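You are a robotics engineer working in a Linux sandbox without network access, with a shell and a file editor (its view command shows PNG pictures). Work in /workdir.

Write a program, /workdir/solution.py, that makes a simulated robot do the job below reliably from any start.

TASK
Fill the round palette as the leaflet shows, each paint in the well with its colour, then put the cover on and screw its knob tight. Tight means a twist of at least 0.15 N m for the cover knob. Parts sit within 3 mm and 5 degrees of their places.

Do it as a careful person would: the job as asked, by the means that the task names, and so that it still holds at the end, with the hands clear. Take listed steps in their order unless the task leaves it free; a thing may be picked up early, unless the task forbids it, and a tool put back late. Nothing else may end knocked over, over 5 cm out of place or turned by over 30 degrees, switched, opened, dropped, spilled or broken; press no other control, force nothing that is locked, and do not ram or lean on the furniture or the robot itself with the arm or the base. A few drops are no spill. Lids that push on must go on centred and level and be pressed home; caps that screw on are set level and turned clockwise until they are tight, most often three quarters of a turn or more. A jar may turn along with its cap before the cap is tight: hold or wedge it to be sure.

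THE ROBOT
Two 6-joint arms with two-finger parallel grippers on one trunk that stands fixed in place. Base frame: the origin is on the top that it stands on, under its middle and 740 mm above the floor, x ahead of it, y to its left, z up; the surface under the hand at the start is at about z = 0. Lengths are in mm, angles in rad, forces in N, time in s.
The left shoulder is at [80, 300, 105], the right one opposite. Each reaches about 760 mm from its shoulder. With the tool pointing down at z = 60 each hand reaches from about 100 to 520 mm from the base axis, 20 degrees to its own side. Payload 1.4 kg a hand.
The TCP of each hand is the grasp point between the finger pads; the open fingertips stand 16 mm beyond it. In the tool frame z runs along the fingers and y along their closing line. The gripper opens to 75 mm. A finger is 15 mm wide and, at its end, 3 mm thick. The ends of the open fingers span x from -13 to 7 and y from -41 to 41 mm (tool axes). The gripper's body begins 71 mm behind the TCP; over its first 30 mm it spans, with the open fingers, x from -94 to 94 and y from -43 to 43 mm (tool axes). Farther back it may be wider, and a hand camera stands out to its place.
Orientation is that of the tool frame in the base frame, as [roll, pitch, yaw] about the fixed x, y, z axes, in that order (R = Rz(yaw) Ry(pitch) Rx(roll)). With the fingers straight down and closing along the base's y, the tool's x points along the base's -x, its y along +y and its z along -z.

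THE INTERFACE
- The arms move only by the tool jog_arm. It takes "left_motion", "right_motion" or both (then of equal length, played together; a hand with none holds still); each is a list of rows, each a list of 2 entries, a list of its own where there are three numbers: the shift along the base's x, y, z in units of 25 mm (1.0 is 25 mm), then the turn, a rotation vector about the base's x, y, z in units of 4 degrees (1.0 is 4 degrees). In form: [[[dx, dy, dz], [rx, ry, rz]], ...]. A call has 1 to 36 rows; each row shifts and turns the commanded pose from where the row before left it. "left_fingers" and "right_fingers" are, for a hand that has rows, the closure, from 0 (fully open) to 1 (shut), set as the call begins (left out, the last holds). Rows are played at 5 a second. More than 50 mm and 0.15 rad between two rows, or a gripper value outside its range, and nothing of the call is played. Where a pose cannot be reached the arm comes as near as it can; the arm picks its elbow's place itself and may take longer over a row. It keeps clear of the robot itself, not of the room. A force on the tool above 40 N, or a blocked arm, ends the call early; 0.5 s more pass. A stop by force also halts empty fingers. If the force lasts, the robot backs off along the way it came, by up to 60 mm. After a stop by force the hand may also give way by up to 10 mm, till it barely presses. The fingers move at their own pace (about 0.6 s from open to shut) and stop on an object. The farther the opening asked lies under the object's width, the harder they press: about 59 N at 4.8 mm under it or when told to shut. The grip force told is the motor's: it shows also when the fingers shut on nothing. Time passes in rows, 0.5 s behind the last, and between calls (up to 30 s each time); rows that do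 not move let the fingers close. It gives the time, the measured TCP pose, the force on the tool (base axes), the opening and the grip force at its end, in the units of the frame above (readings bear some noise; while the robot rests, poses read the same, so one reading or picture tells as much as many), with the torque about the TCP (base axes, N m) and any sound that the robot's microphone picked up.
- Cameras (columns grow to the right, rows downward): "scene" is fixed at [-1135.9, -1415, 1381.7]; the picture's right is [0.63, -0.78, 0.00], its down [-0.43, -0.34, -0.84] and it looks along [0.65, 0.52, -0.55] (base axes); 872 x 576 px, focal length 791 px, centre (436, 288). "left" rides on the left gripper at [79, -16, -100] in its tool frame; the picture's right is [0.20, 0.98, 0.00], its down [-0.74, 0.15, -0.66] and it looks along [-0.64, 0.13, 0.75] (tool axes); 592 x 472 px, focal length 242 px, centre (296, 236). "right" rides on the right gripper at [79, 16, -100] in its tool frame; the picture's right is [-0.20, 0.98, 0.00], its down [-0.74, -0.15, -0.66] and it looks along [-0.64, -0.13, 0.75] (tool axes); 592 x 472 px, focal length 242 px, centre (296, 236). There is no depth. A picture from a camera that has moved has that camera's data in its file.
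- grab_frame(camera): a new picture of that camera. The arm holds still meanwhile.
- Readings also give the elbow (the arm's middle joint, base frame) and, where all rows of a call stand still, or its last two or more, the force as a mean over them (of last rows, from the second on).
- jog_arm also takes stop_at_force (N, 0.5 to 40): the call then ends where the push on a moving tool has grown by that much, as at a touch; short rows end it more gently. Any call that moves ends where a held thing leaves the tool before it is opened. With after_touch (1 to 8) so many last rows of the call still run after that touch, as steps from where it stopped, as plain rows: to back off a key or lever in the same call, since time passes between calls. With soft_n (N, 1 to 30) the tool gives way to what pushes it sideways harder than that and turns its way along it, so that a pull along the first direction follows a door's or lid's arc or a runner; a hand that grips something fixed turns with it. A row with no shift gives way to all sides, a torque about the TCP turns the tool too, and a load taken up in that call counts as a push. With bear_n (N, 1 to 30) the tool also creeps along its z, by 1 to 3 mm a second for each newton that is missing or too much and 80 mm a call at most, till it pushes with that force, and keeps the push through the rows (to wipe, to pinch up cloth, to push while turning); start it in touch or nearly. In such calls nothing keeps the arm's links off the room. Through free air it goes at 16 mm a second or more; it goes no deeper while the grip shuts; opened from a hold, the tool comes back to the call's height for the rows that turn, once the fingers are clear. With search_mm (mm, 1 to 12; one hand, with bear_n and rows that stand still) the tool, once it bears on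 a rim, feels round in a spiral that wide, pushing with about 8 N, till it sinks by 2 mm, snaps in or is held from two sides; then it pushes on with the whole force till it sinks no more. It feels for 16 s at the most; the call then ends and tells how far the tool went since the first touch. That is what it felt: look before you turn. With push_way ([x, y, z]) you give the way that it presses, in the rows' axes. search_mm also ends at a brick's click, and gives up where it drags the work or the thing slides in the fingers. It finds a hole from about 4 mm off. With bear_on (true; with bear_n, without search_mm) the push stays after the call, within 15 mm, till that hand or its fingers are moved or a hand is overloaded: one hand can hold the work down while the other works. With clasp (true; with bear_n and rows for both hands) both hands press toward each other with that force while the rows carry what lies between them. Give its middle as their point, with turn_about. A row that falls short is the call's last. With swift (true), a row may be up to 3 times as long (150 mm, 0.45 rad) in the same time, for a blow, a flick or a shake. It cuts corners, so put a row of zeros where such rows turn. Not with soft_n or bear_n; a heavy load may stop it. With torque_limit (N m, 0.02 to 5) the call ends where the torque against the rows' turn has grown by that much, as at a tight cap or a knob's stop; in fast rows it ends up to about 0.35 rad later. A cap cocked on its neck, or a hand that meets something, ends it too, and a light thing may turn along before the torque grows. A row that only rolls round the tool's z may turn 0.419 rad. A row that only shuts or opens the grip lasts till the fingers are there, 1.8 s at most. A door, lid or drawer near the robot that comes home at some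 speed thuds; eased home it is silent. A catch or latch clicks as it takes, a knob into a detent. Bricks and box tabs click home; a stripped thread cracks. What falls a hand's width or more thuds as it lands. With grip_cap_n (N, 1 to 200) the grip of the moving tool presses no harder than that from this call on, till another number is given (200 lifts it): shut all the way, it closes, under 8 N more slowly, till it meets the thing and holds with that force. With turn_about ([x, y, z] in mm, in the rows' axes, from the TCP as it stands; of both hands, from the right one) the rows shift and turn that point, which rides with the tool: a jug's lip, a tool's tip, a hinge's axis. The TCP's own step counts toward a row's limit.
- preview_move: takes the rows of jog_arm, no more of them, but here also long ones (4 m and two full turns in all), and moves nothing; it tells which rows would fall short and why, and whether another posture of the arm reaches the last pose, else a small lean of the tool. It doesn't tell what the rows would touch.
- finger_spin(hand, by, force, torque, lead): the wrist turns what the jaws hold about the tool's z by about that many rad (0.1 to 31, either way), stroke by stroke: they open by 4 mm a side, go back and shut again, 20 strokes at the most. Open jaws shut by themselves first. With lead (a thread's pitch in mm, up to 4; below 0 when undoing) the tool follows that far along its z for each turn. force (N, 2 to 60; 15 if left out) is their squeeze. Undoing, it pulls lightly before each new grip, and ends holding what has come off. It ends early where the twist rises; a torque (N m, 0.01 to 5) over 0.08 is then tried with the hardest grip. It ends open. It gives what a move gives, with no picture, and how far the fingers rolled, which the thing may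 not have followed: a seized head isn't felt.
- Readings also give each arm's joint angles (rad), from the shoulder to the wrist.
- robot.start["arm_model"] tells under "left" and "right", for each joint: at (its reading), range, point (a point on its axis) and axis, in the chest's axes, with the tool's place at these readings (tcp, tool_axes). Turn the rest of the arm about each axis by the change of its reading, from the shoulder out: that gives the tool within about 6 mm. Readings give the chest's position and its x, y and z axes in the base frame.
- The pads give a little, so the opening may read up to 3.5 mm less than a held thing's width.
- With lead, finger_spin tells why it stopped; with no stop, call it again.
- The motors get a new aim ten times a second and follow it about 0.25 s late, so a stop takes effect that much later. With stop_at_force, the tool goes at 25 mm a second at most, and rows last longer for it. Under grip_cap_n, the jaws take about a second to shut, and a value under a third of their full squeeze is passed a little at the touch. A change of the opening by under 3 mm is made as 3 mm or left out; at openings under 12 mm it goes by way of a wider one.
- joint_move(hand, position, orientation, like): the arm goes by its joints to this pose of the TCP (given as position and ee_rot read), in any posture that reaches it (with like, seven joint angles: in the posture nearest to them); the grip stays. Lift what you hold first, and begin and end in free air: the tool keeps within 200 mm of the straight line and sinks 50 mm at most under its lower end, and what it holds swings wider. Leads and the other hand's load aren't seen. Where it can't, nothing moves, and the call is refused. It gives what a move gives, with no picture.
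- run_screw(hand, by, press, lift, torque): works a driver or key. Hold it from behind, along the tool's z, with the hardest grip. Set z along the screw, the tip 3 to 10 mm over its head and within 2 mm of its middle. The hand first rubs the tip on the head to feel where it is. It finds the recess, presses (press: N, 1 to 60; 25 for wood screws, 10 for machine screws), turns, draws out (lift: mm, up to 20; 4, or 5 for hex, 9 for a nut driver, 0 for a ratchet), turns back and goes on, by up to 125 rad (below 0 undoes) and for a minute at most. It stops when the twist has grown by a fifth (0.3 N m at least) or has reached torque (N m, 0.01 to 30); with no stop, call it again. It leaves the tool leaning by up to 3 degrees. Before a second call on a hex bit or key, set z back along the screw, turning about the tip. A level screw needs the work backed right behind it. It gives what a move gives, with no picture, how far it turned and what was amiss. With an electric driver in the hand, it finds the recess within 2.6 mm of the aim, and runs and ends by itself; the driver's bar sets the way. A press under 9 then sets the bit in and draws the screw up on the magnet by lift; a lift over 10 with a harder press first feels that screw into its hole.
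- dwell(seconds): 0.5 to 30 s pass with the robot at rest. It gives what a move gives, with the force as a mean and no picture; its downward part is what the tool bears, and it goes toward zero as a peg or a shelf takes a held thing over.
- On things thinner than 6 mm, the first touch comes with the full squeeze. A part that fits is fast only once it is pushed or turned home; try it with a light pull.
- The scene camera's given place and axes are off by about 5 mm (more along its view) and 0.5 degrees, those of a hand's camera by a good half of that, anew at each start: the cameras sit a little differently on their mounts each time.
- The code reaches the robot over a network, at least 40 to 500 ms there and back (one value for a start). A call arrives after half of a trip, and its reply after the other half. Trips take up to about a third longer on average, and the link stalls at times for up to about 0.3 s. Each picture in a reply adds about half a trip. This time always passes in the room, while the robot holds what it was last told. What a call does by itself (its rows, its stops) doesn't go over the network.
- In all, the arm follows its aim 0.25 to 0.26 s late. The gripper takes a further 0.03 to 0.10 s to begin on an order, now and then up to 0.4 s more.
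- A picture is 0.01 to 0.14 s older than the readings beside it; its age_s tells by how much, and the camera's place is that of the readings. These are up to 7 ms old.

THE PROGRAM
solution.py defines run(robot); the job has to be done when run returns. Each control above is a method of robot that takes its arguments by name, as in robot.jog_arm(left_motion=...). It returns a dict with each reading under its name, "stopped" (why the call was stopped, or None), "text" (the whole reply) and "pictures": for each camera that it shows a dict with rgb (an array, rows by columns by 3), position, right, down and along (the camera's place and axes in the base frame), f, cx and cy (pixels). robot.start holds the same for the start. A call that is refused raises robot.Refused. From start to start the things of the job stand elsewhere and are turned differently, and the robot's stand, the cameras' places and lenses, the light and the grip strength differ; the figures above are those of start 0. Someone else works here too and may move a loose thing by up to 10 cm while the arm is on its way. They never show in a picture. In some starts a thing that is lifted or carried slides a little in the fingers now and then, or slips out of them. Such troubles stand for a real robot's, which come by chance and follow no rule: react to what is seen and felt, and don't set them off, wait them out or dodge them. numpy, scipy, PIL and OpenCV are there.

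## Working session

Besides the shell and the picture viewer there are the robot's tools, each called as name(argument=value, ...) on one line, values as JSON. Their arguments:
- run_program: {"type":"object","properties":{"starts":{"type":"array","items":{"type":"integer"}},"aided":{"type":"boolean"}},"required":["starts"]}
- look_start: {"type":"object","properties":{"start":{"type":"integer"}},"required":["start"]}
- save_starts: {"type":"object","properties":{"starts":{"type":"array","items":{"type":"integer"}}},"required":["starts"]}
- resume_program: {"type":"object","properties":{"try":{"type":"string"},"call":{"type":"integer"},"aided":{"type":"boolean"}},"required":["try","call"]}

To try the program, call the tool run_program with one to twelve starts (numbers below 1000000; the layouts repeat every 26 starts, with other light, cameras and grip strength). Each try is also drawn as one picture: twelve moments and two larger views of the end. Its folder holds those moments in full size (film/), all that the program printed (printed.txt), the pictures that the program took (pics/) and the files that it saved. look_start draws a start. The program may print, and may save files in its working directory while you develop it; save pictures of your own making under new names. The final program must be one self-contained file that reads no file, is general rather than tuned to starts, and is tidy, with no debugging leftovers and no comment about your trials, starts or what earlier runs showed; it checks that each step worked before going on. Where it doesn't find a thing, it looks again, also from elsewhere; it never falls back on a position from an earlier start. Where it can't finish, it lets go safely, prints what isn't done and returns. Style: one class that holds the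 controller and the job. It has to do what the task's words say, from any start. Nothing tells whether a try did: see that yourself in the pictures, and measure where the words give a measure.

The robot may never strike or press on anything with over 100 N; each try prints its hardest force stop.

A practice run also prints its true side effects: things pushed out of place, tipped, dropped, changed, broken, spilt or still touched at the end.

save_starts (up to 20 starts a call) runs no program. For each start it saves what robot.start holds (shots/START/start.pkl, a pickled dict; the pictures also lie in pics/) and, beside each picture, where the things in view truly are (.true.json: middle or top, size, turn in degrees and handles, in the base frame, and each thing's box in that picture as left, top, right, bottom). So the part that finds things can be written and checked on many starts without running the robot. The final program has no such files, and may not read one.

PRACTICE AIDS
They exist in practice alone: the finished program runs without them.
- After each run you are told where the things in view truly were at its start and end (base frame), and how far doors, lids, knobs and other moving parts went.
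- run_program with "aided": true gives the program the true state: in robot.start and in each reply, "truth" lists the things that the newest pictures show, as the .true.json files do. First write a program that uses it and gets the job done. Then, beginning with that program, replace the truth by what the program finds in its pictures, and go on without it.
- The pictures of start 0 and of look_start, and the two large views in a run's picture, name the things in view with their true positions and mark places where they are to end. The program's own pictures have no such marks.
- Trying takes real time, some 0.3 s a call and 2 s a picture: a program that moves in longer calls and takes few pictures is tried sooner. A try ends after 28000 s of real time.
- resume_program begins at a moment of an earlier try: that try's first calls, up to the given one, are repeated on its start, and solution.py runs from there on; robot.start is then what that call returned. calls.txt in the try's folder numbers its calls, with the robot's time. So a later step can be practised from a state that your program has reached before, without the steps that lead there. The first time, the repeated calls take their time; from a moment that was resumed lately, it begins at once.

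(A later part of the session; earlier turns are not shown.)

```bash
cd /workdir && cat src/d_move.py src/e_plan.py
```

```text
    # ------------------------------------------------------------ moving

    def play(self, hand, path, opening=None, **options):
        """Run an arm through these joint readings, one a row."""
        arm = self.arms[hand]
        if opening is not None:
            options[hand + "_fingers"] = float(1 - opening / OPEN_WIDTH)
        for first in range(0, len(path), 36):
            knots = path[first:first + 36]
            self.readings = self.robot.jog_arm(**{hand + "_motion": self.rows(hand, knots)}, **options)
            arm.aim = knots[-1]
            if self.readings["stopped"] or "out of reach" in self.readings["text"]:
                arm.aim = self.read_joints(hand)
                if self.readings["stopped"]:
                    raise Failure(self.readings["stopped"])
                raise OutOfReach(f"the {hand} arm fell short")

    def steps(self, hand, knots):
        """The tool's turns and shifts from the present aim through these joint readings."""
        poses = [self.chain(hand, joints)[0] for joints in (self.arms[hand].aim, *knots)]
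        return np.array([difference(end, start) for start, end in zip(poses, poses[1:])])

    def rows(self, hand, knots):
        return [[(step[3:] / 25).tolist(), (step[:3] / (4 * DEG)).tolist()] for step in self.steps(hand, knots)]

    def paced(self, hand, knots, pace):
        """Rows from the present aim through these joint readings, at most pace apart."""
        steps, knots = self.steps(hand, knots), np.array([self.arms[hand].aim, *knots])
        rows = np.r_[0, np.cumsum(np.maximum(length(steps[:, 3:]) / pace, length(steps[:, :3]) / 0.13))]
        ticks = np.linspace(0, rows[-1], int(rows[-1]) + 2)[1:]
        return list(np.stack([np.interp(ticks, rows, column) for column in knots.T], 1))

    def refused(self, hand, knots):
        """At which of these joint readings the controller would keep the arm short."""
        reply = self.robot.preview_move(**{hand + "_motion": self.rows(hand, knots)})
        rows = reply.get(f"{hand} hand would fall short", "").split("(")[0]
        return [int(number) - 1 for number in re.findall(r"\d+", rows)]

    def body_gap(self, hand, joints, width):
        """Roughly, how far an arm with its fingers width apart stays from the robot's body."""
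        side = 1 if hand == "right" else -1
        tool, points, _ = self.chain(hand, joints)
        finger = FINGER_BALLS + [0, width / 2, 0, 0]
        balls = np.vstack([finger, finger * [1, -1, 1, 1], HAND_BALLS * [1, side, 1, 1]])
        centres = np.vstack([carry(tool, balls[:, :3]), np.linspace(points[2], points[3], 5)[2:], points[4]])
        body = np.vstack([BODY * [1, side, 1, 1, side, 1, 1], [*points[1], *points[2], 41],
                          [*points[1], *points[1] + [0, 0, 1], 46]])
        offsets, axes = centres[:, None] - body[:, :3], body[:, 3:6] - body[:, :3]
        along = ((offsets * axes).sum(-1) / length(axes) ** 2).clip(0, 1)
        gaps = (length(offsets - along[..., None] * axes) - body[:, 6]).min(1)
        return (gaps - np.r_[balls[:, 3], 25, 36, 36, 36]).min()

    def leaflet_gap(self, points):
        """How far points stay from the leaflet and from the wall behind it."""
        if self.leaflet is None:
            return np.full(points.shape[:-1], np.inf)
        x, y, z = np.moveaxis(points - self.leaflet, -1, 0)
        face = np.maximum(z * np.sin(LEAFLET_LEAN) - x * np.cos(LEAFLET_LEAN), np.abs(y) - LEAFLET_WIDTH / 2)
        return np.minimum(face, LEAFLET_DEPTH - x)

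    def clearance(self, hand, tool, width):
        """How far the hand stays from the robot's body and the leaflet, if it can reach this pose."""
        joints = self.joints_for(hand, tool)
        if joints is None:
            return -np.inf
        return min(self.body_gap(hand, joints, width), self.leaflet_gap(carry(tool, OPEN_GRIPPER)).min())

    def within_reach(self, hand, tool, gap=-np.inf, width=OPEN_WIDTH):
        """The joint readings for a pose in free air, drawn in or leant out as far as it takes.

        The hand is also moved aside until it has this clearance."""
        posture = self.posture_of(hand, tool)
        steps = np.vstack([np.zeros(6), np.pad(spokes(4) * [0.008, 2, 0], ((0, 0), (0, 3)))])
        for _ in range(150):
            if self.joints_for(hand, self.tool_of(hand, posture)) is not None:
                break
            posture[5] *= 0.998
            posture -= [0, 2, 0, 0, 0, 0] if posture[1] > 300 else [0, 1, 0, 0.008, 0, 0]
        for _ in range(40):
            if self.clearance(hand, self.tool_of(hand, posture), width) >= gap:
                break
            posture = max(posture + steps, key=lambda near: self.clearance(hand, self.tool_of(hand, near), width))
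        return self.aim_at(hand, self.tool_of(hand, posture))

    def aim_at(self, hand, tool):
        joints = self.joints_for(hand, tool)
        if joints is None:
            raise OutOfReach(f"the {hand} arm can't reach where it has to")
        return joints

    @staticmethod
    def shaken(path, widths):
        """The path with a quick to and fro of so many friction bands, which frees the joints."""
        signs = (-1) ** np.arange(len(widths))
        return list(path + np.outer(signs * widths, FRICTION_BAND * [1, 1, -1, 1, 1, 1]))

    def shake_to(self, hand, joints, rows):
        """Go straight to these joint readings and shake the joints free, less so if there is no room."""
        for width in (2.6, 1.2, 0.4):
            shake = self.shaken(joints, np.linspace(width, 0.4, rows))
            with contextlib.suppress(OutOfReach):
                return self.play(hand, self.paced(hand, [joints], 15) + shake + [joints])
        return None

    def distance(self, hand, joints):
        """How far the TCP is from where these joint readings would put it."""
        return length((self.true_pose(hand, joints) - self.tool_pose(hand))[:3, 3])

    def settle(self, hand, tool, rows=14):
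        """Come to rest at a pose nearby.  What the arm lacks then is put down to its aim, if that helps."""
        arm, joints = self.arms[hand], self.aim_at(hand, tool)
        self.shake_to(hand, joints, rows)
        if 6 < self.distance(hand, joints) < 45:
            lag = self.read_joints(hand) - arm.aim
            arm.aim = arm.aim + lag
            self.shake_to(hand, joints, rows)
            if self.distance(hand, joints) > 8:
                arm.aim = arm.aim - lag
        if self.distance(hand, joints) > 8:
            raise Failure("something is in the hand's way")
        arm.aim = arm.aim + 0.6 * (self.read_joints(hand) - arm.aim)

    def lift(self, hand, height):
        """Raise the tool straight up, but for drawing away from the robot's body and the leaflet."""
        tool, width = self.tool_pose(hand), self.readings[hand + "_grip_width"]
        gap = max(self.clearance(hand, tool, width), -5)
        knots = [self.within_reach(hand, raised(tool, z), min(gap + z / 4, 15), width)
                 for z in np.linspace(0, height, 8)[1:]]
        with contextlib.suppress(OutOfReach):
            self.play(hand, self.paced(hand, knots, 12))
        if (self.tool_pose(hand) - tool)[2, 3] < min(0.5 * height, height - 22):
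            raise OutOfReach(f"the {hand} hand can't rise")

    def set_fingers(self, hand, opening):
        self.play(hand, [self.arms[hand].aim] * 3, opening)

    def route(self, hand, goal, width):
        """Joint readings that lead to a pose in free air, over and round all that stands about."""
        arm = self.arms[hand]
        start, end = self.posture_of(hand, self.tool_pose(hand)), self.posture_of(hand, goal)
        postures = np.linspace(start, end, 41)
        swung = np.abs(postures[:, :1] - [start[0], end[0]])
        inward = postures[:, 0] * (1 if hand == "right" else -1)
        widest = np.interp(inward, np.array([60, 82]) * DEG, [330, 175])
        postures[:, 1] = np.minimum(postures[:, 1], ([start[1], end[1]] - 600 * swung).max(1).clip(widest))
        tools = np.array([self.tool_of(hand, posture) for posture in postures])
        underside = OPEN_GRIPPER
        if arm.held:
            underside = np.vstack([underside, carry(arm.grip, grid(RADIUS[kind_of(arm.held)] * 0.8, 8))])
        points = np.array([carry(tool, underside) for tool in tools])
        floor = np.full(points.shape[:2], POST_Z + (32 if arm.held == "cover" else 20))
        if arm.held and "palette" in self.known:
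            floor[length(points[..., :2] - self.known["palette"][:2, 3]) > 45] = 54
        way = np.r_[0, np.cumsum(length(np.diff(tools[:, :2, 3], axis=0)) + abs(end[5] - start[5]))]
        heights = tools[:, 2, 3] + (floor - points[..., 2]).max(1)
        heights = (heights - np.abs(way - way[:, None])).max(1)
        heights = np.minimum(heights, np.minimum(tools[0, 2, 3] + 3 * way, tools[-1, 2, 3] + 3 * (way[-1] - way)))
        gaps = np.minimum(max(self.clearance(hand, tools[0], width), -5) + way / 3, 10 + (way[-1] - way) / 3)
        return [self.within_reach(hand, raised(tool, max(height - tool[2, 3], 0)), min(gap, 20), width)
                for tool, height, gap in zip(tools, heights, gaps)]

    def travel(self, hand, goal, opening=None):
        """Go to a pose in free air, or nearly; from where the arm got to if it fell short."""
        pace = 25 if self.arms[hand].held else 35
        for _ in range(2):
            route = self.route(hand, goal, opening or self.readings[hand + "_grip_width"])
            with contextlib.suppress(OutOfReach):
                self.play(hand, self.paced(hand, route, pace), opening)
            if length(self.steps(hand, route[-1:])[0] * [150, 150, 150, 1, 1, 1]) < 30:
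                if self.distance(hand, route[-1]) > 30:
                    self.settle(hand, self.true_pose(hand, route[-1]), 6)
                return
        raise OutOfReach(f"the {hand} arm fell short")

    def lookout(self, hand, swing, radius, height, lean, roll):
        """A pose high above the table.  Angles are in degrees, towards the other arm or outwards."""
        side = DEG if hand == "right" else -DEG
        return self.tool_of(hand, [side * swing, radius, height, -lean * DEG, 0, side * roll])

    def take_turn(self, hand):
        """Get the other arm out of this one's way."""
        if self.working != hand:
            other = HANDS[1 - HANDS.index(hand)]
            self.travel(other, self.lookout(other, *REST))
            self.working = hand

    # ------------------------------------------------------------ planning

    def leeway(self, hand, tool, width, rise=24):
        """How far a hand stays from the robot's body at a pose and behind it, if the arm reaches both."""
        gaps = []
        for z in (0, rise):
            joints = self.joints_for(hand, backed(tool, z), 0.03)
            if joints is None:
                return -np.inf
            gaps.append(self.body_gap(hand, joints, width))
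        return min(gaps)

    def can_work(self, hand, tool, rise=24):
        return self.leeway(hand, tool, 55, rise) > 18

    def hindrance(self, hand, tool, width):
        """How many poses round a grip the controller refuses an empty hand; endless if on the way to it."""
        if self.leeway(hand, tool, width) > 25:
            return 0
        self.take_turn(hand)
        if abs(self.readings[hand + "_grip_width"] - width) > 2:
            self.set_fingers(hand, width)
        way = self.route(hand, backed(tool, HOVER), width)[::2]
        way += [self.within_reach(hand, backed(tool, z)) for z in (20, 10, 0)]
        ring = [self.within_reach(hand, frame(radius * out) @ tool) for radius in (4, 8) for out in spokes(6)]
        refused = self.refused(hand, way + ring)
        return np.inf if refused and refused[0] < len(way) else len(refused)

    def gaps(self, name, points):
        """How far points stay from all things but the named one, the leaflet included."""
        things = dict(self.known)
        if "palette" in things and name != "palette":
            things.update({part: things["palette"] @ seat_of(part) for part in self.seated})
        things.pop(name, None)
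        return np.min([self.leaflet_gap(points) - 8] + [gap_to(*thing, points) for thing in things.items()], 0)

    def room(self, name, pose, hold):
        """How far the gripper, opened for this hold, stays from the table and the other things."""
        points = carry(pose @ hold, gripper_points(opening_for(name, hold)))
        return min(25.0, points[:, 2].min() + 10, self.gaps(name, points).min())

    def seat_turns(self, name, hold, palette):
        """The turns about its axis at which a part held so may be fitted, the best first."""
        if name in PANS:
            return [0.0]
        if name in POTS:
            yaws = np.array([0, 180, 12, -12, 168, 192]) * DEG
        else:
            swing = self.posture_of("right", palette @ hold_of(name, 0))[0]
            yaws = swing - yaw_of(palette) + np.array([0, 30, -30, 60, -60, 90, -90]) * DEG
        return yaws - yaw_of(hold @ TOOL_DOWN)

    def seat_for(self, name, hold, shift=(0, 0, 0)):
        """The pose in the palette's frame at which the right hand can fit a part held so, or None."""
        width = width_of(name, hold)
        low = carry(hold, gripper_points(width))[:, 2].min() < TIPS_ABOVE_FOOT[kind_of(name)] - 3
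        askew = width > WIDTH[kind_of(name)] + 3 or lean_of(hold @ TOOL_DOWN) > 7 * DEG
        if name != "cover" and (low or askew or length(hold[:2, 3]) > 9):
            return None
        palette, rise = frame(shift) @ self.known["palette"], clearing_z(name) - seat_of(name)[2, 3] - 5
        for turn in self.seat_turns(name, hold, palette):
            seat = seat_of(name) @ upright(0, 0, 0, turn)
            if self.can_work("right", palette @ seat @ hold, rise):
                return seat
        return None

    def reaches_seat(self, name, shift=(0, 0, 0)):
        """Whether the right hand can fit a part at all, with the palette shifted so."""
        return any(self.seat_for(name, hold_of(name, turn * DEG), shift) is not None for turn in (-90, 90))

    def misses(self, tool):
        """How often something was tried in vain at about this tool pose."""
        return sum(length(difference(tool, tried) * [60, 60, 60, 1, 1, 1]) < 25 for tried in self.tried)

    def holds(self, hand, name, pose, slants):
        """The ways in which a hand can grip a part at pose, each with what it costs.

        A slant is the hand's tilt, its sway and its skew to the part's faces, in degrees."""
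        found = []
        for turn, (tilt, sway, skew) in itertools.product((90, 270) if name in PANS else range(0, 360, 15), slants):
            hold = hold_of(name, (turn + skew) * DEG, tilt * DEG, sway * DEG)
            tool = pose @ hold
            leeway = self.leeway(hand, tool, opening_for(name, hold))
            room = self.room(name, pose, hold) if leeway > -5 else 0
            if room > 2:
                cost = abs(tilt) + 3 * (abs(sway) + abs(skew)) + 4 * abs(self.posture_of(hand, tool)[5])
                cost += 150 / room + 3 * max(20 - leeway, 0)
                found.append((cost + 100 * self.misses(tool), hand, hold))
        return found

    def fitting_holds(self, name, pose):
        """The holds from which the right hand can go on to fit the part, the best first."""
        found = sorted(self.holds("right", name, pose, [(0, 0, 0)]), key=lambda way: way[0])
        later = not self.reaches_seat(name)
        return (hold for cost, _, hold in found if cost < 100 and (later or self.seat_for(name, hold) is not None))

    def slanted_holds(self, name):
        """The ways in which either hand can grip a thing where it is, the best first."""
        sideways = [(0, -6, 6, -12, 12), (0, -15, 15, -30, 30)] if name in PANS else [(0,), (0,)]
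        slants = list(itertools.product(range(-40, 41, 8), *sideways))
        ways = [way for hand in HANDS for way in self.holds(hand, name, self.known[name], slants)]
        yield from (way[1:] for way in sorted(ways, key=lambda way: way[0])[:60])

    def is_free(self, name, pose, hold, gap):
        """Whether a part held so can be set down at pose, with this gap to all other things."""
        footprint = carry(pose, OUTLINES[kind_of(name)][::3, 0] * [1, 1, 0])
        return self.gaps(name, footprint).min() > gap + 3 and self.room(name, pose, hold) > gap

    def free_spot(self, hand, name, hold):
        """Where a hand can set down a part held so, for the right hand to take and fit it; or None.

        A part whose turn has not come is only put out of the way."""
        spots = grid(300, 20) + [200, -160, 0]
        gaps = self.gaps(name, spots) - (20 if name in PANS else RADIUS[kind_of(name)])
        reach = length(spots[:, :2] - self.arms["right"].base[:2])
        way = length(spots - self.known[name][:3, 3])
        usable = (gaps > 8) & (reach > 210) & (reach < 440) & (spots[:, 0] > 160)
        costs = 1200 / gaps.clip(1, 60) + np.abs(reach - 330) / 6 + way / 30 + (spots[:, 0] - 345).clip(0)
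        if name != self.due():
            usable, costs = usable & (way > 80), costs + spots[:, 1] / 3
        for spot in spots[usable][np.argsort(costs[usable])]:
            poses = [upright(*spot, turn) for turn in np.arange(0, 360, 15) * DEG]
            poses = [pose for pose in poses if self.can_work(hand, pose @ hold)
                     and not self.misses(pose @ hold) and self.is_free(name, pose, hold, 6)]
            poses.sort(key=lambda pose: abs(self.posture_of(hand, pose @ hold)[5]))
            for pose in poses[:None if name in PANS else 1]:
                if all(next(self.fitting_holds(name, pose @ upright(0, 0, 0, turn)), None) is not None
                       for turn in (0, -0.15, 0.15)):
                    return pose
        return None

    def plan_grip(self, name):
        """Which hand can take a part and how, or None.  If it can be, so that it is fitted at once."""
        pose = self.known[name]
        direct = [("right", hold) for hold in itertools.islice(self.fitting_holds(name, pose), 8)]
        best, least, hopeless = None, np.inf, []
        for rank, (hand, hold) in enumerate(itertools.chain(direct, self.slanted_holds(name))):
            if hopeless.count(hand) > 5:
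                continue
            cost = rank + 8 * self.hindrance(hand, pose @ hold, opening_for(name, hold))
            if cost < least and (rank < len(direct) or self.free_spot(hand, name, hold) is not None):
                best, least = (hand, hold), cost
            elif cost < least:
                hopeless.append(hand)
            if least <= rank + 1:
                break
        return best

    def plan_fetch(self, name):
        """What to take next, with which hand and how: this part, or else one that is in its way."""
        way = self.plan_grip(name)
        if way:
            return name, *way
        others = [other for other in self.known if other not in (name, "palette")]
        for other in sorted(others, key=lambda other: length((self.known[other] - self.known[name])[:2, 3])):
            pose = self.known.pop(other)
            helps = self.plan_grip(name)
            self.known[other] = pose
            way = helps and self.plan_grip(other)
            if way:
                return other, *way
        raise Failure("there is no way to take it and bring it to its seat")

    def plan_slide(self):
        """The shortest free shift of the palette that brings its empty seats within reach.

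        Gives it with the hand and the hold on the post that can make it."""
        pose, rim = self.known["palette"], PALETTE_RADIUS * spokes(48)
        shifts, ways = grid(100, 10), list(self.slanted_holds("palette"))
        for shift in shifts[np.argsort(length(shifts))]:
            swept = carry(pose, rim) + np.linspace(0.3, 1, 6)[:, None, None] * shift
            if self.gaps("palette", swept).min() > 0 and all(
                    self.reaches_seat(name, shift + slip) for name in PARTS if name not in self.seated
                    for slip in 8 * spokes(4)):
                for hand, hold in ways:
                    if self.can_work(hand, frame(shift) @ pose @ hold):
                        return hand, hold, shift
        raise Failure("the palette is out of reach")
```

```bash
cd /workdir && cat src/f_job.py src/g_knob.py src/h_main.py src/z_dev.py src/z_full.py
```

```text
    # ------------------------------------------------------------ fetching

    def missing(self, names):
        return [name for name in names if name not in self.known and name not in self.seated]

    def survey(self, wanted):
        """Look round the table until the wanted things are found, first with the nearer hand."""
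        for nearer, (hand, *lookout) in itertools.product((True, False), LOOKOUTS):
            sides = ["left" if kind_of(name) in ("pan", "knob") and name not in self.lost else "right"
                     for name in self.missing(wanted)]
            if any((side == hand) == nearer for side in sides):
                self.take_turn(hand)
                with contextlib.suppress(OutOfReach):
                    self.travel(hand, self.lookout(hand, *lookout), None if self.arms[hand].held else OPEN_WIDTH)
                self.see_all(self.look(hand), self.missing(wanted))

    def find(self, name):
        self.survey([name])
        if self.missing([name]):
            raise Failure(f"{title_of(name)} is nowhere to be seen")

    def grips(self, hand, width):
        """Whether the fingers are about so far apart."""
        return abs(self.readings[hand + "_grip_width"] - width) < max(5, 0.15 * width)

    def has_load(self, hand):
        return self.grips(hand, width_of(self.arms[hand].held, self.arms[hand].grip))

    def grasp(self, hand, name, hold):
        """Close a hand on a thing.  Gives its pose in the hand, or None if it lies somewhere else."""
        pose = self.known[name]
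        self.take_turn(hand)
        self.tried.append(pose @ hold)
        self.travel(hand, backed(pose @ hold, HOVER), opening_for(name, hold))
        for height in (HOVER, 20, 0, 0, 0):
            if height < HOVER:
                self.settle(hand, backed(pose @ hold, height), 8 if height else 12)
            view = self.look(hand)
            if name == "palette":
                seen = self.see_palette(view)
            elif height == HOVER:
                seen = self.see_all(view, [name])[name]
            else:
                seen = self.see_part(view, name, trusted=True)
                seen = pose if seen is None and self.looks_like(view, name, pose) else seen
            if seen is None:
                del self.known[name]
            if seen is None or length((seen - pose)[:2, 3]) > 25:
                return None
            if self.known[name][2, 3] == 0:
                seen = upright(*seen[:3, 3], yaw_of(seen))
            pose = seen if name in PANS else seen @ upright(0, 0, 0, yaw_of(inverse(seen) @ pose))
            error = difference(view.tool, pose @ hold)
            if height == 0 and length(error[3:5]) < 1.5 and abs(error[5]) < 1.0:
                break
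        self.set_fingers(hand, 0)
        if width_of(name, hold) > WIDTH[kind_of(name)] + 3:
            view, skew = self.look(hand), np.arctan(hold[1, 1] / hold[0, 1])
            poses = [pose @ upright(0, 0, 0, turn) for turn in np.linspace(0, skew, 11)]
            pose = self.best_match(view, name, OUTLINES["pan"], poses, grid(16, 1), view.clear)
        grip = inverse(view.tool) @ pose
        if not self.grips(hand, width_of(name, grip)):
            self.set_fingers(hand, opening_for(name, hold))
            self.take_as_lost(name)
            raise Failure("the fingers did not close on it")
        return grip

    def pick(self, name, hand, hold):
        """Take a part up, unless it turns out to lie somewhere else."""
        arm, grip = self.arms[hand], self.grasp(hand, name, hold)
        if grip is not None:
            arm.held, arm.grip = name, grip
            arm.grip[1, 3] = 0
            self.lift(hand, 30 if self.known[name][2, 3] == 0 else POST_Z - self.known[name][2, 3])
            self.check_load(self.look(hand))
            self.lost.discard(name)
            self.tried.clear()

    def slide_palette(self):
        """Draw the palette by its post to where the right hand reaches its empty seats."""
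        hand, hold, shift = self.plan_slide()
        if self.grasp(hand, "palette", hold) is None:
            return
        arm, start, way = self.arms[hand], self.tool_pose(hand), unit(shift)
        for _ in range(int(length(shift) / 8) + 14):
            done = (self.tool_pose(hand) - start)[:3, 3] @ way
            if done > length(shift):
                break
            lack = self.aim_at(hand, frame((done + 8) * way) @ start) - self.read_joints(hand)
            self.play(hand, self.paced(hand, [arm.aim + lack], 4))
        self.play(hand, self.paced(hand, [self.read_joints(hand)], 10))
        self.set_fingers(hand, opening_for("palette", hold))
        self.lift(hand, 40)
        self.see_all(self.look(hand))
        self.tried.clear()

    def check_load(self, view):
        if not (self.has_load(view.hand) and self.see_load(view)):
            raise Failure("it is no longer in the fingers")

    def release(self, hand, gap):
        arm = self.arms[hand]
        self.set_fingers(hand, min(width_of(arm.held, arm.grip) + 2 * gap, OPEN_WIDTH))
        arm.held = None

    def set_down(self, hand):
        """Put the held part on a free spot where the right hand can take it."""
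        arm = self.arms[hand]
        name = arm.held
        for _ in range(3):
            spot = self.free_spot(hand, name, inverse(arm.grip))
            if spot is None:
                break
            self.travel(hand, raised(spot @ inverse(arm.grip), 34))
            view = self.look(hand)
            self.see_all(view)
            self.check_load(view)
            self.tried.append(spot @ inverse(arm.grip))
            if self.is_free(name, spot, inverse(arm.grip), 1):
                self.settle(hand, raised(spot @ inverse(arm.grip), 0.5), 6)
                self.release(hand, 8)
                self.known[name] = spot
                self.tried.clear()
                return self.lift(hand, 30)
        raise Failure("there is no free spot for it")

    def fetch(self, name):
        """Get a part into the right hand, held so that it can be fitted, unless it is in its seat."""
        right = self.arms["right"]
        for _ in range(20):
            holder = next((hand for hand in HANDS if self.arms[hand].held), None)
            self.find("palette")
            if name in self.seated or right.held == name and self.seat_for(name, inverse(right.grip)) is not None:
                return
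            if holder:
                self.set_down(holder)
            elif name not in self.known:
                self.find(name)
            elif self.reaches_seat(name):
                self.pick(*self.plan_fetch(name))
            else:
                self.slide_palette()
        raise Failure("it could not be taken")

    # ------------------------------------------------------------ fitting

    def over_seat(self, seat, z):
        """The tool pose that holds the right hand's part over a seat, with its foot at z."""
        return raised(self.known["palette"] @ seat, z - seat[2, 3]) @ inverse(self.arms["right"].grip)

    def sight(self):
        """Look at the palette and the held part.  Tells whether the palette is where it was."""
        view, before = self.look("right"), self.known["palette"]
        seen = self.see_palette(view)
        self.check_load(view)
        if seen is None:
            del self.known["palette"]
        return seen is not None and length((seen - before)[:2, 3]) < 10

    def approach(self, name):
        """Bring the held part to just above its seat.  Gives the seat."""
        for _ in range(4):
            self.find("palette")
            seat = self.seat_for(name, inverse(self.arms["right"].grip))
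            if seat is None:
                raise Failure("its seat is out of reach")
            self.travel("right", self.over_seat(seat, clearing_z(name)))
            if self.sight():
                self.settle("right", self.over_seat(seat, MOUTH_Z[kind_of(name)] + 6), 10)
                if self.sight():
                    return seat
                self.lift("right", clearing_z(name) - MOUTH_Z[kind_of(name)])
        raise Failure("the palette does not stay in its place")

    def load_z(self):
        return (self.tool_pose("right") @ self.arms["right"].grip)[2, 3]

    def shake_down(self, seat, z, width):
        """Lower the held part to z, shaking it so that it finds its way in."""
        end = self.aim_at("right", self.over_seat(seat, z))
        path = np.linspace(self.arms["right"].aim, end, max(round(self.load_z() - z), 2))
        widths = np.r_[np.full(len(path), width), np.linspace(width, 0.3, 6)]
        self.play("right", self.shaken(np.vstack([path, [end] * 6]), widths))

    def gauge_depth(self, z):
        """The held part rests with its foot at z: that tells how far it is from the camera."""
        arm, view = self.arms["right"], self.look("right")
        palette = self.see_palette(view)
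        self.check_load(view)
        if palette is not None:
            part = view.tool @ arm.grip
            ray = carry(part, [0, 0, HEIGHT[kind_of(arm.held)]]) - view.pose[:3, 3]
            excess = (inverse(palette) @ part)[2, 3] - z
            if abs(excess) < 7:
                arm.grip = inverse(view.tool) @ frame(-ray * excess / ray[2]) @ part

    def bounce(self, name, seat):
        """Gauge the held part where it sits up on the edge of its seat, and raise it again."""
        mouth = MOUTH_Z[kind_of(name)]
        self.gauge_depth(mouth - 0.5)
        self.lift("right", 16)
        self.settle("right", self.over_seat(seat, mouth + 6), 8)
        return seat if self.sight() else self.approach(name)

    def insert(self, name):
        """Lower the held part into its seat, feeling round for it if it sits up on the edge."""
        seat, mouth, sink = self.approach(name), MOUTH_Z[kind_of(name)], SINK[kind_of(name)]
        if name == "knob":
            beside = seat @ frame(7 * inverse(self.arms["right"].grip)[:3, 1])
            self.settle("right", self.over_seat(beside, mouth + 6), 4)
            self.shake_down(beside, mouth - 6, 1.2)
            seat = self.bounce(name, seat)
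        for attempt, offset in enumerate(np.vstack([np.zeros((2, 3)), 1.6 * spokes(6)])):
            aim = seat @ frame(offset + ([-0.6, 0, 0] if name in PANS else 0))
            self.shake_down(aim, mouth - sink - 3, 2.3 if attempt else 1.6)
            if self.load_z() < mouth - 0.5 - 0.45 * sink:
                return seat
            seat = self.bounce(name, seat)
        raise Failure("it does not go into its seat")

    def fit_part(self, name):
        """Put a part into its place and check that it sits there.  The knob stays in the fingers."""
        self.fetch(name)
        if name in self.seated:
            return
        seat = self.insert(name)
        if name == "knob":
            self.arms["right"].held = None
            return self.take_as_seated(name)
        if name == "cover":
            self.shake_down(seat, RIM_Z - 3, 1.2)
        self.release("right", 4)
        self.take_as_lost(name)
        for _ in range(2):
            self.lift("right", 30)
            self.see_all(self.look("right"))
            if name in self.seated:
                return
        raise Failure("it does not sit in its seat")

    # ------------------------------------------------------------ screwing the knob

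    def at_knob(self, z, yaw):
        """The tool pose that grips the knob on the post, with its foot at z."""
        return upright(*self.known["palette"][:2, 3], z, yaw) @ hold_of("knob", 0)

    def stroke_yaws(self, z):
        """The yaws through which the right hand can turn the knob, in clockwise order."""
        x, y = self.known["palette"][:2, 3] - self.arms["right"].base[:2]
        yaws = np.arctan2(y, x) + np.arange(105, -106, -5) * DEG
        yaws = [yaw for yaw in yaws if self.can_work("right", self.at_knob(z, yaw), 4)]
        if len(yaws) < 6:
            raise Failure("the post is out of reach")
        return yaws

    def twist(self, angle, pace, push=0.0, **options):
        """Turn the hand clockwise about the post, following the thread.  Tells whether it got there."""
        x, y = self.known["palette"][:2, 3]
        tool = upright(-x, -y, -push) @ self.tool_pose("right")
        turns = np.linspace(0, angle, int(angle / pace) + 2)[1:]
        path = [self.aim_at("right", upright(x, y, -PITCH * turn / (2 * np.pi), -turn) @ tool)
                for turn in turns]
        try:
            self.play("right", path, **options)
        except Failure:
            return False
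        return True

    def takes_twist(self, friction):
        """Whether the gripped knob stands a twist without turning on."""
        for angle in (0.06, 0.08, 0.1):
            self.twist(angle, 0.02)
            if self.readings["right_moment"][2] > friction + TWIST:
                return True
        return False

    def knob_z(self, z):
        """Look how high the knob's foot is on the post; it is expected near z."""
        view = self.look("right")
        palette = self.see_palette(view)
        z = None if palette is None else self.see_knob(view, palette, z)
        if z is None:
            self.seated.remove("knob")
            self.take_as_lost("knob")
            raise Failure("it is not on the post")
        return z

    def go_back(self, z, yaws):
        """Let go of the knob, and turn the hand back round it to the first of these yaws."""
        self.set_fingers("right", WIDTH["knob"] + 14)
        now = yaws[-1] + wrapped(yaw_of(self.tool_pose("right") @ TOOL_DOWN) - yaws[-1] - 2) + 2
        knots = [self.aim_at("right", self.at_knob(z + 1, yaw)) for yaw in np.linspace(now, yaws[0], 16)]
        self.play("right", self.paced("right", knots, 25))
        self.settle("right", self.at_knob(z, yaws[0]), 6)

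    def screw_knob(self):
        """Turn the knob on the post, stroke by stroke, until it is down and tight."""
        down, z, drags, turned = seat_of("knob")[2, 3], POST_Z - SINK["knob"], [], 0.0
        if not self.grips("right", WIDTH["knob"]):
            self.take_turn("right")
            self.travel("right", raised(self.at_knob(z, self.stroke_yaws(z)[0]), HOVER), WIDTH["knob"] + 14)
            z = self.knob_z((z + down) / 2)
        while turned < 70:
            yaws, start, tight = self.stroke_yaws(z), yaw_of(self.tool_pose("right") @ TOOL_DOWN), False
            middle = yaws[len(yaws) // 2]
            angle = max(wrapped(start - middle) + middle - yaws[-1], 0.5)
            if self.grips("right", WIDTH["knob"]):
                if self.twist(angle, 0.125 if z > down + 1.5 else 0.07, 2.0, torque_limit=TWIST):
                    drags.append(self.readings["right_moment"][2])
                else:
                    tight = self.takes_twist(np.clip(np.median(drags or [0.1]), 0, 0.2))
            turned += angle
            self.go_back(z, yaws)
            z = self.knob_z(z)
            if tight and z < down + 1.2:
                return
            self.set_fingers("right", 0)
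        raise Failure("it does not come tight")

    # ------------------------------------------------------------ the job

    def begin(self):
        for hand in HANDS:
            picture = self.readings["pictures"][hand]
            self.see_fingers(self.new_view(hand, picture))
            self.see_all(self.new_view(hand, picture), THINGS)
        self.survey(THINGS)

    def recover(self):
        """After a mishap: get the working hand into free air, and see what has become of its load."""
        hand = self.working
        arm = self.arms[hand]
        self.readings = self.robot.dwell(seconds=1.0)
        if arm.held and not self.has_load(hand):
            self.take_as_lost(arm.held)
            arm.held = None
        self.draw_up(hand)
        self.see_all(self.look(hand), self.lost)

    def draw_up(self, hand):
        """Raise a hand clear of all things, letting go of what it can't take along."""
        if not self.arms[hand].held:
            self.set_fingers(hand, min(self.readings[hand + "_grip_width"] + 12, OPEN_WIDTH))
        self.lift(hand, max(110 - self.tool_pose(hand)[2, 3], 25 if self.arms[hand].held else 10))
        if not self.arms[hand].held:
            self.set_fingers(hand, OPEN_WIDTH)

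    def do(self, name):
        """Fit one part, beginning again after each mishap."""
        for attempt in range(8):
            try:
                if attempt:
                    self.recover()
                self.fit_part(name)
                if name == "knob":
                    self.screw_knob()
                return
            except (Failure, self.robot.Refused) as failure:
                reason = failure
                print(f"{title_of(name)}: {reason}")
        raise Failure(reason)

    def leave(self):
        """Put down what is still held, and draw both hands back."""
        for hand in HANDS:
            try:
                if self.arms[hand].held:
                    self.set_down(hand)
                self.draw_up(hand)
                self.travel(hand, self.lookout(hand, *REST))
            except (Failure, self.robot.Refused) as failure:
                print(f"the {hand} hand can't draw back: {failure}")

    def run(self):
        undone = list(PARTS)
        try:
            self.begin()
            while undone:
                self.do(undone[0])
                undone.pop(0)
        except (Failure, self.robot.Refused) as failure:
            print(f"Not done: {', '.join(map(title_of, undone))} ({failure}).")
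        else:
            print("The palette is filled, its cover is on and the knob is tight.")
        self.leave()


import pickle, time
np.set_printoptions(suppress=True, linewidth=170, precision=2)
def tname(n): return {'palette':'round palette','cover':'palette cover','knob':'cover knob'}.get(n) or f"{n} paint {kind_of(n)}"
class Spy:
    def __init__(s, robot):
        s.robot, s.start, s.Refused, s.n, s.truth, s.log = robot, robot.start, robot.Refused, 0, {}, []
    def __getattr__(s, name):
        def call(**kw):
            s.n += 1; r = getattr(s.robot, name)(**kw)
            for t in r.get('truth') or []: s.truth[t['name']] = t
            s.log.append((s.n, name, kw, {k: v for k, v in r.items() if k != 'pictures'}))
            return r
        return call
def show(p): return 'None' if p is None else f"{p[:3,3]} yaw {yaw_of(p)/DEG:.1f} lean {lean_of(p)/DEG:.1f}"
def showd(d): return f"rot {d[:3]/DEG} pos {d[3:]}"
class Dev(PaletteJob):
    views = []; lines = []; last_error = None; last_fit = None; events = []
    def note(s, *a): s.lines.append(' '.join([f"[{s.robot.n} t={s.readings['time']:.0f}]"] + [str(x) for x in a]))
    def event(s, *a): s.note('!!', *a); s.events.append(s.lines[-1])
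    def true(s, n):
        t = s.robot.truth.get(tname(n)); return t and (t['centre'], t['yaw'], t['tilt'])
    def q(s): return 'q %.2f' % (s.last_fit.quality if s.last_fit else -1)
    def see_load(s, view):
        before = s.arms[view.hand].grip; s.slid = False; ok = super().see_load(view); a = s.arms[view.hand]
        (s.event if s.slid or not ok else s.note)('load', a.held, ok, showd(difference(a.grip, before)), s.q(), 'w', view.width, 'SLID' if s.slid else '', s.true(a.held))
        return ok
    def plan_fetch(s, due):
        t = time.time(); name, *r = super().plan_fetch(due)
        (s.note if name == due else s.event)('plan', name, r[0], show(r[1] @ TOOL_DOWN), 'at', show(s.known[name]), '%.1fs' % (time.time() - t), 'lw %.0f room %.0f' % (s.leeway(r[0], s.known[name] @ r[1], opening_for(name, r[1])), s.room(name, s.known[name], r[1]))); return name, *r
    def settle(s, hand, tool, rows=14):
        try: super().settle(hand, tool, rows)
        finally: s.note('settle', showd(difference(s.tool_pose(hand), tool)))
    def shake_down(s, seat, z, width):
        super().shake_down(seat, z, width); s.note('shaken to %.1f z %.1f' % (z, s.load_z()), s.readings['right_contact_force'])
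    def gauge_depth(s, z):
        g = s.arms['right'].grip; super().gauge_depth(z); s.event('gauge', s.arms['right'].held, showd(difference(s.arms['right'].grip, g)), s.true(s.arms['right'].held))
    def is_seated(s, view, name, palette):
        ok = super().is_seated(view, name, palette); (s.note if ok else s.event)('seated', name, ok, s.q(), s.last_error, s.true(name)); return ok
    def see_stray(s, view, name, trusted):
        p = super().see_stray(view, name, trusted); s.event('stray', name, show(p), s.q(), s.true(name)); return p
    def hindrance(s, hand, tool, w):
        h = super().hindrance(hand, tool, w)
        if h: s.note('hindrance', hand, h, 'lw %.0f' % s.leeway(hand, tool, w), s.posture_of(hand, tool) * [57.3, 1, 1, 57.3, 57.3, 57.3])
        return h
    def plan_slide(s):
        r = super().plan_slide(); s.event('slide', r[0], r[2], show(s.known['palette'])); return r
    def see_knob(s, view, palette, z):
        z = super().see_knob(view, palette, z); s.note('knob z', z, s.q(), s.true('knob'), s.true('palette')); return z
    def twist(s, angle, pace, push=0.0, **o):
        ok = super().twist(angle, pace, push, **o); s.note('twist %.2f' % angle, ok, s.readings['right_moment'], s.readings['right_contact_force'], s.readings['right_gripper_force']); return ok
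    def takes_twist(s, friction):
        ok = super().takes_twist(friction); s.event('takes twist', ok, 'friction', friction, 'read', s.readings['right_moment'][2]); return ok
    def play(s, hand, path, opening=None, **o):
        try: super().play(hand, path, opening, **o)
        except Failure as e:
            if 'torque_limit' not in o: s.event('play', hand, str(e)[:150], s.readings[hand + '_position'], s.readings[hand + '_grip_width'])
            raise
    def survey(s, wanted):
        if s.missing(wanted): s.note('survey', s.missing(wanted))
        super().survey(wanted)
    def recover(s):
        name = s.due() or 'knob'; s.event('recover', name, s.true(name)); super().recover(); s.event('recovered', show(s.known.get(name)), s.true(name))
    def do(s, name):
        if s.CP: s.checkpoint(name)
        return super().do(name)
    CP = True
    def look(s, hand):
        v = super().look(hand)
        s.views.append(dict(n=s.robot.n, hand=hand, readings={k: x for k, x in s.readings.items() if k != 'pictures'}, state=s.state.copy(), cov=s.covariance.astype(np.float32), known=dict(s.known), seated=list(s.seated), lost=set(s.lost), leaflet=s.leaflet, held=s.arms[hand].held, grip=s.arms[hand].grip))
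        return v
    def dump(s):
        pickle.dump((s.robot.start, s.robot.log, s.views), open('log.pkl', 'wb'))
        open('notes.txt', 'w').write('\n'.join(s.lines) + '\n')
    def checkpoint(s, tag):
        pickle.dump({k: v for k, v in s.__dict__.items() if k not in ('robot', 'views', 'last_fit')}, open(f'cp_{tag}.pkl', 'wb'))
        s.note('checkpoint', tag)
def resumed(robot, path):
    J = Dev.__new__(Dev); J.__dict__.update(pickle.load(open(path, 'rb'))); J.robot = Spy(robot); J.robot.start = None
    return J
def run(robot):
    J = Dev(Spy(robot))
    try:
        J.run()
    finally:
        J.dump()
```

resume_program(try="023_start45", call=322, aided=true)

```text
start 45: the program ran to its end; ended at 1374 s after 301 calls; force stops 0; side effects: none; picture: runs/027_start45/film.png
truly, at the start (base frame, mm): round palette middle [361.0, -212.0, 35.0], turned -92.0 degrees; blue paint pan middle [279.0, -28.0, 10.0], turned -16.0 degrees; red paint pan middle [382.0, -20.0, 10.0], turned 13.0 degrees; green paint pan middle [500.0, -42.0, 10.0], turned 9.0 degrees; yellow paint pan middle [178.0, 26.0, 10.0], turned 16.0 degrees; purple paint pan middle [383.0, 75.0, 10.0], turned 8.0 degrees; orange paint pan middle [450.0, 94.0, 10.0], turned 1.0 degrees; teal paint pan middle [189.0, 156.0, 10.0], turned 9.0 degrees; pink paint pan middle [264.0, 139.0, 10.0], turned 4.0 degrees; grey paint pot middle [222.0, -381.0, 10.0], turned -88.0 degrees; black paint pot middle [210.0, -307.0, 10.0], turned -60.0 degrees; brown paint pot middle [156.0, -478.0, 10.0], turned -89.0 degrees; palette cover middle [410.0, -462.0, 18.0], turned -90.0 degrees; cover knob middle [563.0, 107.0, 9.0], turned -98.0 degrees; palette leaflet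 middle [639.0, -200.0, 133.0], turned -91.0 degrees; saucer middle [57.0, -535.0, 14.0], turned -90.0 degrees
truly, at the end (base frame, mm): round palette middle [361.0, -212.0, 35.0], turned -92.0 degrees; blue paint pan middle [310.0, -159.0, 22.0], turned 133.0 degrees; red paint pan middle [360.0, -286.0, 22.0], turned -92.0 degrees; green paint pan middle [415.0, -161.0, 22.0], turned 43.0 degrees; yellow paint pan middle [435.0, -215.0, 22.0], turned -2.0 degrees; purple paint pan middle [287.0, -211.0, 22.0], turned 178.0 degrees; orange paint pan middle [412.0, -266.0, 22.0], turned -47.0 degrees; teal paint pan middle [363.0, -139.0, 22.0], turned 89.0 degrees; pink paint pan middle [308.0, -262.0, 22.0], turned -137.0 degrees; grey paint pot middle [375.0, -237.0, 22.0], turned -120.0 degrees; black paint pot middle [376.0, -189.0, 22.0], turned 27.0 degrees; brown paint pot middle [333.0, -211.0, 22.0], turned -31.0 degrees; palette cover middle [356.0, -385.0, 36.0], turned -82.0 degrees; cover knob middle [563.0, 107.0, 9.0], turned -98.0 degrees; saucer middle [57.0, -535.0, 14.0], turned -90.0 degrees; palette leaflet middle [639.0, -200.0, 133.0], turned -91.0 degrees
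/workdir/runs/023_start45/cp_cover.pkl
DROP 15 cover from z 61: ([356.0, -385.0, 36.0], -82.0, 9) r 173
the cover: dropped
the cover: the cover is nowhere to be seen
the cover: the cover is nowhere to be seen
the cover: the cover is nowhere to be seen
the cover: the cover is nowhere to be seen
the cover: the cover is nowhere to be seen
the cover: the cover is nowhere to be seen
the cover: the cover is nowhere to be seen
FAILED the cover is nowhere to be seen
```

```bash
cd /workdir && ls runs/027_start45 runs/027_start45/pics | head -40; grep -E '!!|plan|survey|hindrance' runs/027_start45/notes.txt | head -30; cat dev33.py devlib.py dev25.py
```

```text
runs/027_start45:
calls.txt
film
film.png
log.pkl
notes.txt
pics
printed.txt
solution.py

runs/027_start45/pics:
368_right.json
368_right.png
370_right.json
370_right.png
372_right.json
372_right.png
374_right.json
374_right.png
376_right.json
376_right.png
379_right.json
379_right.png
389_right.json
389_right.png
391_right.json
391_right.png
393_right.json
393_right.png
395_right.json
395_right.png
397_right.json
397_right.png
399_right.json
399_right.png
402_right.json
402_right.png
404_right.json
404_right.png
406_right.json
[0 t=642] plan cover right [ 0.  0. 38.] yaw -30.0 lean 0.0 at [ 398.11 -472.02    0.  ] yaw 4.3 lean 0.0 0.0s lw 60 room 25
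[15 t=669] !! recover cover ([356.0, -385.0, 36.0], -82.0, 9)
[20 t=675] !! seated cover False q 0.43 [ 0.   -0.01  0.   -0.33 -0.97 -0.2 ] ([356.0, -385.0, 36.0], -82.0, 9)
[20 t=675] !! stray cover None q 0.43 ([356.0, -385.0, 36.0], -82.0, 9)
[20 t=675] !! recovered None ([356.0, -385.0, 36.0], -82.0, 9)
[20 t=675] survey ['cover']
[22 t=680] !! seated cover False q 0.40 [ 0.   -0.01  0.   -0.33 -0.97 -0.2 ] ([356.0, -385.0, 36.0], -82.0, 9)
[22 t=680] !! stray cover None q 0.40 ([356.0, -385.0, 36.0], -82.0, 9)
[24 t=684] !! seated cover False q 0.26 [ 0.   -0.01  0.   -0.33 -0.97 -0.2 ] ([356.0, -385.0, 36.0], -82.0, 9)
[24 t=684] !! stray cover None q 0.26 ([356.0, -385.0, 36.0], -82.0, 9)
[26 t=688] !! seated cover False q 0.43 [ 0.   -0.01  0.   -0.33 -0.97 -0.2 ] ([356.0, -385.0, 36.0], -82.0, 9)
[26 t=688] !! stray cover None q 0.43 ([356.0, -385.0, 36.0], -82.0, 9)
[28 t=692] !! seated cover False q 0.99 [ 0.   -0.01  0.   -0.33 -0.97 -0.2 ] ([356.0, -385.0, 36.0], -82.0, 9)
[28 t=692] !! stray cover None q 0.99 ([356.0, -385.0, 36.0], -82.0, 9)
[30 t=697] !! stray cover None q 0.99 ([356.0, -385.0, 36.0], -82.0, 9)
[32 t=701] !! seated cover False q 0.21 [ 0.   -0.01  0.   -0.33 -0.97 -0.2 ] ([356.0, -385.0, 36.0], -82.0, 9)
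[32 t=701] !! stray cover None q 0.21 ([356.0, -385.0, 36.0], -82.0, 9)
[34 t=709] !! stray cover None q 0.21 ([356.0, -385.0, 36.0], -82.0, 9)
[36 t=714] !! seated cover False q 0.28 [ 0.   -0.01  0.   -0.33 -0.97 -0.2 ] ([356.0, -385.0, 36.0], -82.0, 9)
[36 t=714] !! stray cover None q 0.28 ([356.0, -385.0, 36.0], -82.0, 9)
[38 t=718] !! seated cover False q 1.00 [ 0.   -0.01  0.   -0.33 -0.97 -0.2 ] ([356.0, -385.0, 36.0], -82.0, 9)
[38 t=718] !! stray cover None q 1.00 ([356.0, -385.0, 36.0], -82.0, 9)
[40 t=727] !! stray cover None q 1.00 ([356.0, -385.0, 36.0], -82.0, 9)
[43 t=736] !! seated cover False q 1.00 [ 0.   -0.01  0.   -0.33 -0.97 -0.2 ] ([356.0, -385.0, 36.0], -82.0, 9)
[43 t=736] !! stray cover None q 1.00 ([356.0, -385.0, 36.0], -82.0, 9)
[45 t=741] !! stray cover None q 0.90 ([356.0, -385.0, 36.0], -82.0, 9)
[47 t=749] !! stray cover None q 1.00 ([356.0, -385.0, 36.0], -82.0, 9)
[49 t=752] !! seated cover False q 1.00 [ 0.   -0.01  0.   -0.33 -0.97 -0.2 ] ([356.0, -385.0, 36.0], -82.0, 9)
[49 t=752] !! stray cover None q 1.00 ([356.0, -385.0, 36.0], -82.0, 9)
[51 t=756] !! seated cover False q 1.00 [ 0.   -0.01  0.   -0.33 -0.97 -0.2 ] ([356.0, -385.0, 36.0], -82.0, 9)
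import sys
from devlib import *
d='runs/'+sys.argv[1]; lo,hi=int(sys.argv[2]),int(sys.argv[3])
J,log,views=load_run(d); ims=[]
for v in views:
    if lo<=v['n']<=hi:
        im=np.array(Image.open(v['file']).convert('RGB'))[::-1,::-1,::-1].copy()
        cv2.putText(im,f"{v['n']} {v['hand']}",(5,20),0,.7,(0,255,255),2); ims.append(im)
cols=3 if len(ims)<=9 else 4
if len(ims)>9: ims=[cv2.resize(i,None,fx=.7,fy=.7,interpolation=cv2.INTER_AREA) for i in ims]
sheet(ims,cols)
for n,name,kw,r in log:
    if lo<=n<=hi and name=='jog_arm':
        h='left' if 'left_motion' in kw else 'right'
        print(n,h,len(kw[h+'_motion']),r[h+'_position'],r[h+'_contact_force'],np.round(r[h+'_joint angles'],2),r['stopped'], [l for l in r['text'].split('\n') if 'reach' in l or 'short' in l])
import pickle,json,importlib,numpy as np,cv2
from core import *
import core
np.set_printoptions(suppress=True,linewidth=170,precision=2)
class Fake:
    def __init__(s,st): s.start=st
def tname(n): return {'palette':'round palette','cover':'palette cover','knob':'cover knob'}.get(n) or f"{n} paint {kind_of(n)}"
def truth(T,n):
    for t in T:
        if t['name']==tname(n): return upright(*t['centre'][:2],t['foot_top_z'][0],(t['yaw']+(90 if n=='palette' else 0))*DEG)
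def draw(view,items,mask=None,scale=2):
    im=np.clip(view.rgb*1.2,0,255).astype(np.uint8)
    if mask is not None: im[mask==0,2]=120
    im=cv2.resize(im,None,fx=scale,fy=scale,interpolation=cv2.INTER_CUBIC)
    for outline,pose in items:
        px,n,sh=PaletteJob.edge_pixels(PaletteJob,view,'pot',placed(pose,outline))
        for p in px[sh]:
            if np.abs(p).max()<2000: cv2.circle(im,tuple(int(v) for v in p*scale),1,(0,255,0),-1)
    return np.ascontiguousarray(im[::-1,::-1,::-1])
import glob,os
from PIL import Image
def load_run(d):
    st,log,views=pickle.load(open(d+'/log.pkl','rb'))
    files=[f for f in sorted(glob.glob(d+'/pics/*.png'),key=lambda f:int(os.path.basename(f).split('_')[0])) if 'scene' not in f and not os.path.basename(f).startswith('000_')]
    for v,f in zip(views,files): v['file']=f
    J=PaletteJob(Fake(st))
    for h in HANDS: J.see_fingers(J.new_view(h,st['pictures'][h]))
    return J,log,views[:len(files)]
def get_view(J,v,restore=True):
    h=v['hand']; J.readings=v['readings']; J.arms[h].held=v['held']; J.arms[h].grip=v['grip']; J.seated=list(v["seated"]); J.lost=set(v.get("lost",())); J.leaflet=v.get("leaflet"); J.arms[h].looked_from=J.read_joints(h)
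    if restore: J.state=v['state'].copy(); J.covariance=v['cov'].astype(float); J.known=dict(v['known'])
    pic=dict(J.robot.start['pictures'][h]); pic['rgb']=np.array(Image.open(v['file']).convert('RGB'))
    return J.new_view(h,pic)
def crop(view,items,at,scale=4,size=460,mask=None):
    im=draw(view,items,mask,scale); c=(np.array([592,472])-project(view,at))*scale
    return cv2.getRectSubPix(im,(size,size),tuple(c))
def sheet(ims,cols,out='tmp/a.png'):
    ims=list(ims)+[ims[0]*0]*(-len(ims)%cols)
    cv2.imwrite(out,np.vstack([np.hstack(ims[i:i+cols]) for i in range(0,len(ims),cols)]))
def show(p): return 'None' if p is None else f"{p[:3,3]} yaw {yaw_of(p)/DEG:.1f} lean {lean_of(p)/DEG:.1f}"
def load_resumed(base,d):
    J,_,_=load_run(base)
    st,log,vs=pickle.load(open(d+'/log.pkl','rb'))
    files=[f for f in sorted(glob.glob(d+'/pics/*.png'),key=lambda f:int(os.path.basename(f).split('_')[0])) if 'scene' not in f and not os.path.basename(f).startswith('000_')]
    for v,f in zip(vs,files[-len(vs):]): v['file']=f
    return J,log,vs
import sys
from devlib import *
d,name,lo,hi=sys.argv[1],sys.argv[2],int(sys.argv[3]),int(sys.argv[4])
J,log,views=load_run('runs/'+d); ims=[]
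ref=[v['known'][name] for v in views if name in v['known'] and v['n']>=lo][0]
for v in views:
    if lo<=v['n']<=hi:
        view=get_view(J,v); O=OUTLINES[kind_of(name)]
        px=project(view,ref[:3,3]+[0,0,20])
        if not sample(view.clear,px[None])[0]: continue
        G=[g for g in J.guesses(view,name) if length((g-ref)[:2,3])<25]
        g=G[0] if G else J.best_match(view,name,O,[ref],grid(14,1),view.clear)
        f=J.fit(view,name,O,g,J.table_prior(view,g),view.clear)
        if not f: print(v['n'],'no fit'); continue
        print(v['n'],'guessed',len(G),'q %.2f shown %.2f'%(f.quality,f.shown),J.looks_like(view,name,f.pose),name in POTS and J.paint_in_pot(view,f.pose),'wood',J.on_wood(view,name,f.pose),'steep %.2f'%unit(view.pose[:3,3]-f.pose[:3,3])[2],show(f.pose))
        ims.append(crop(view,[(O,f.pose)] if len(sys.argv)>5 else [],f.pose[:3,3]+[0,0,20],4,300))
sheet(ims,5)
```

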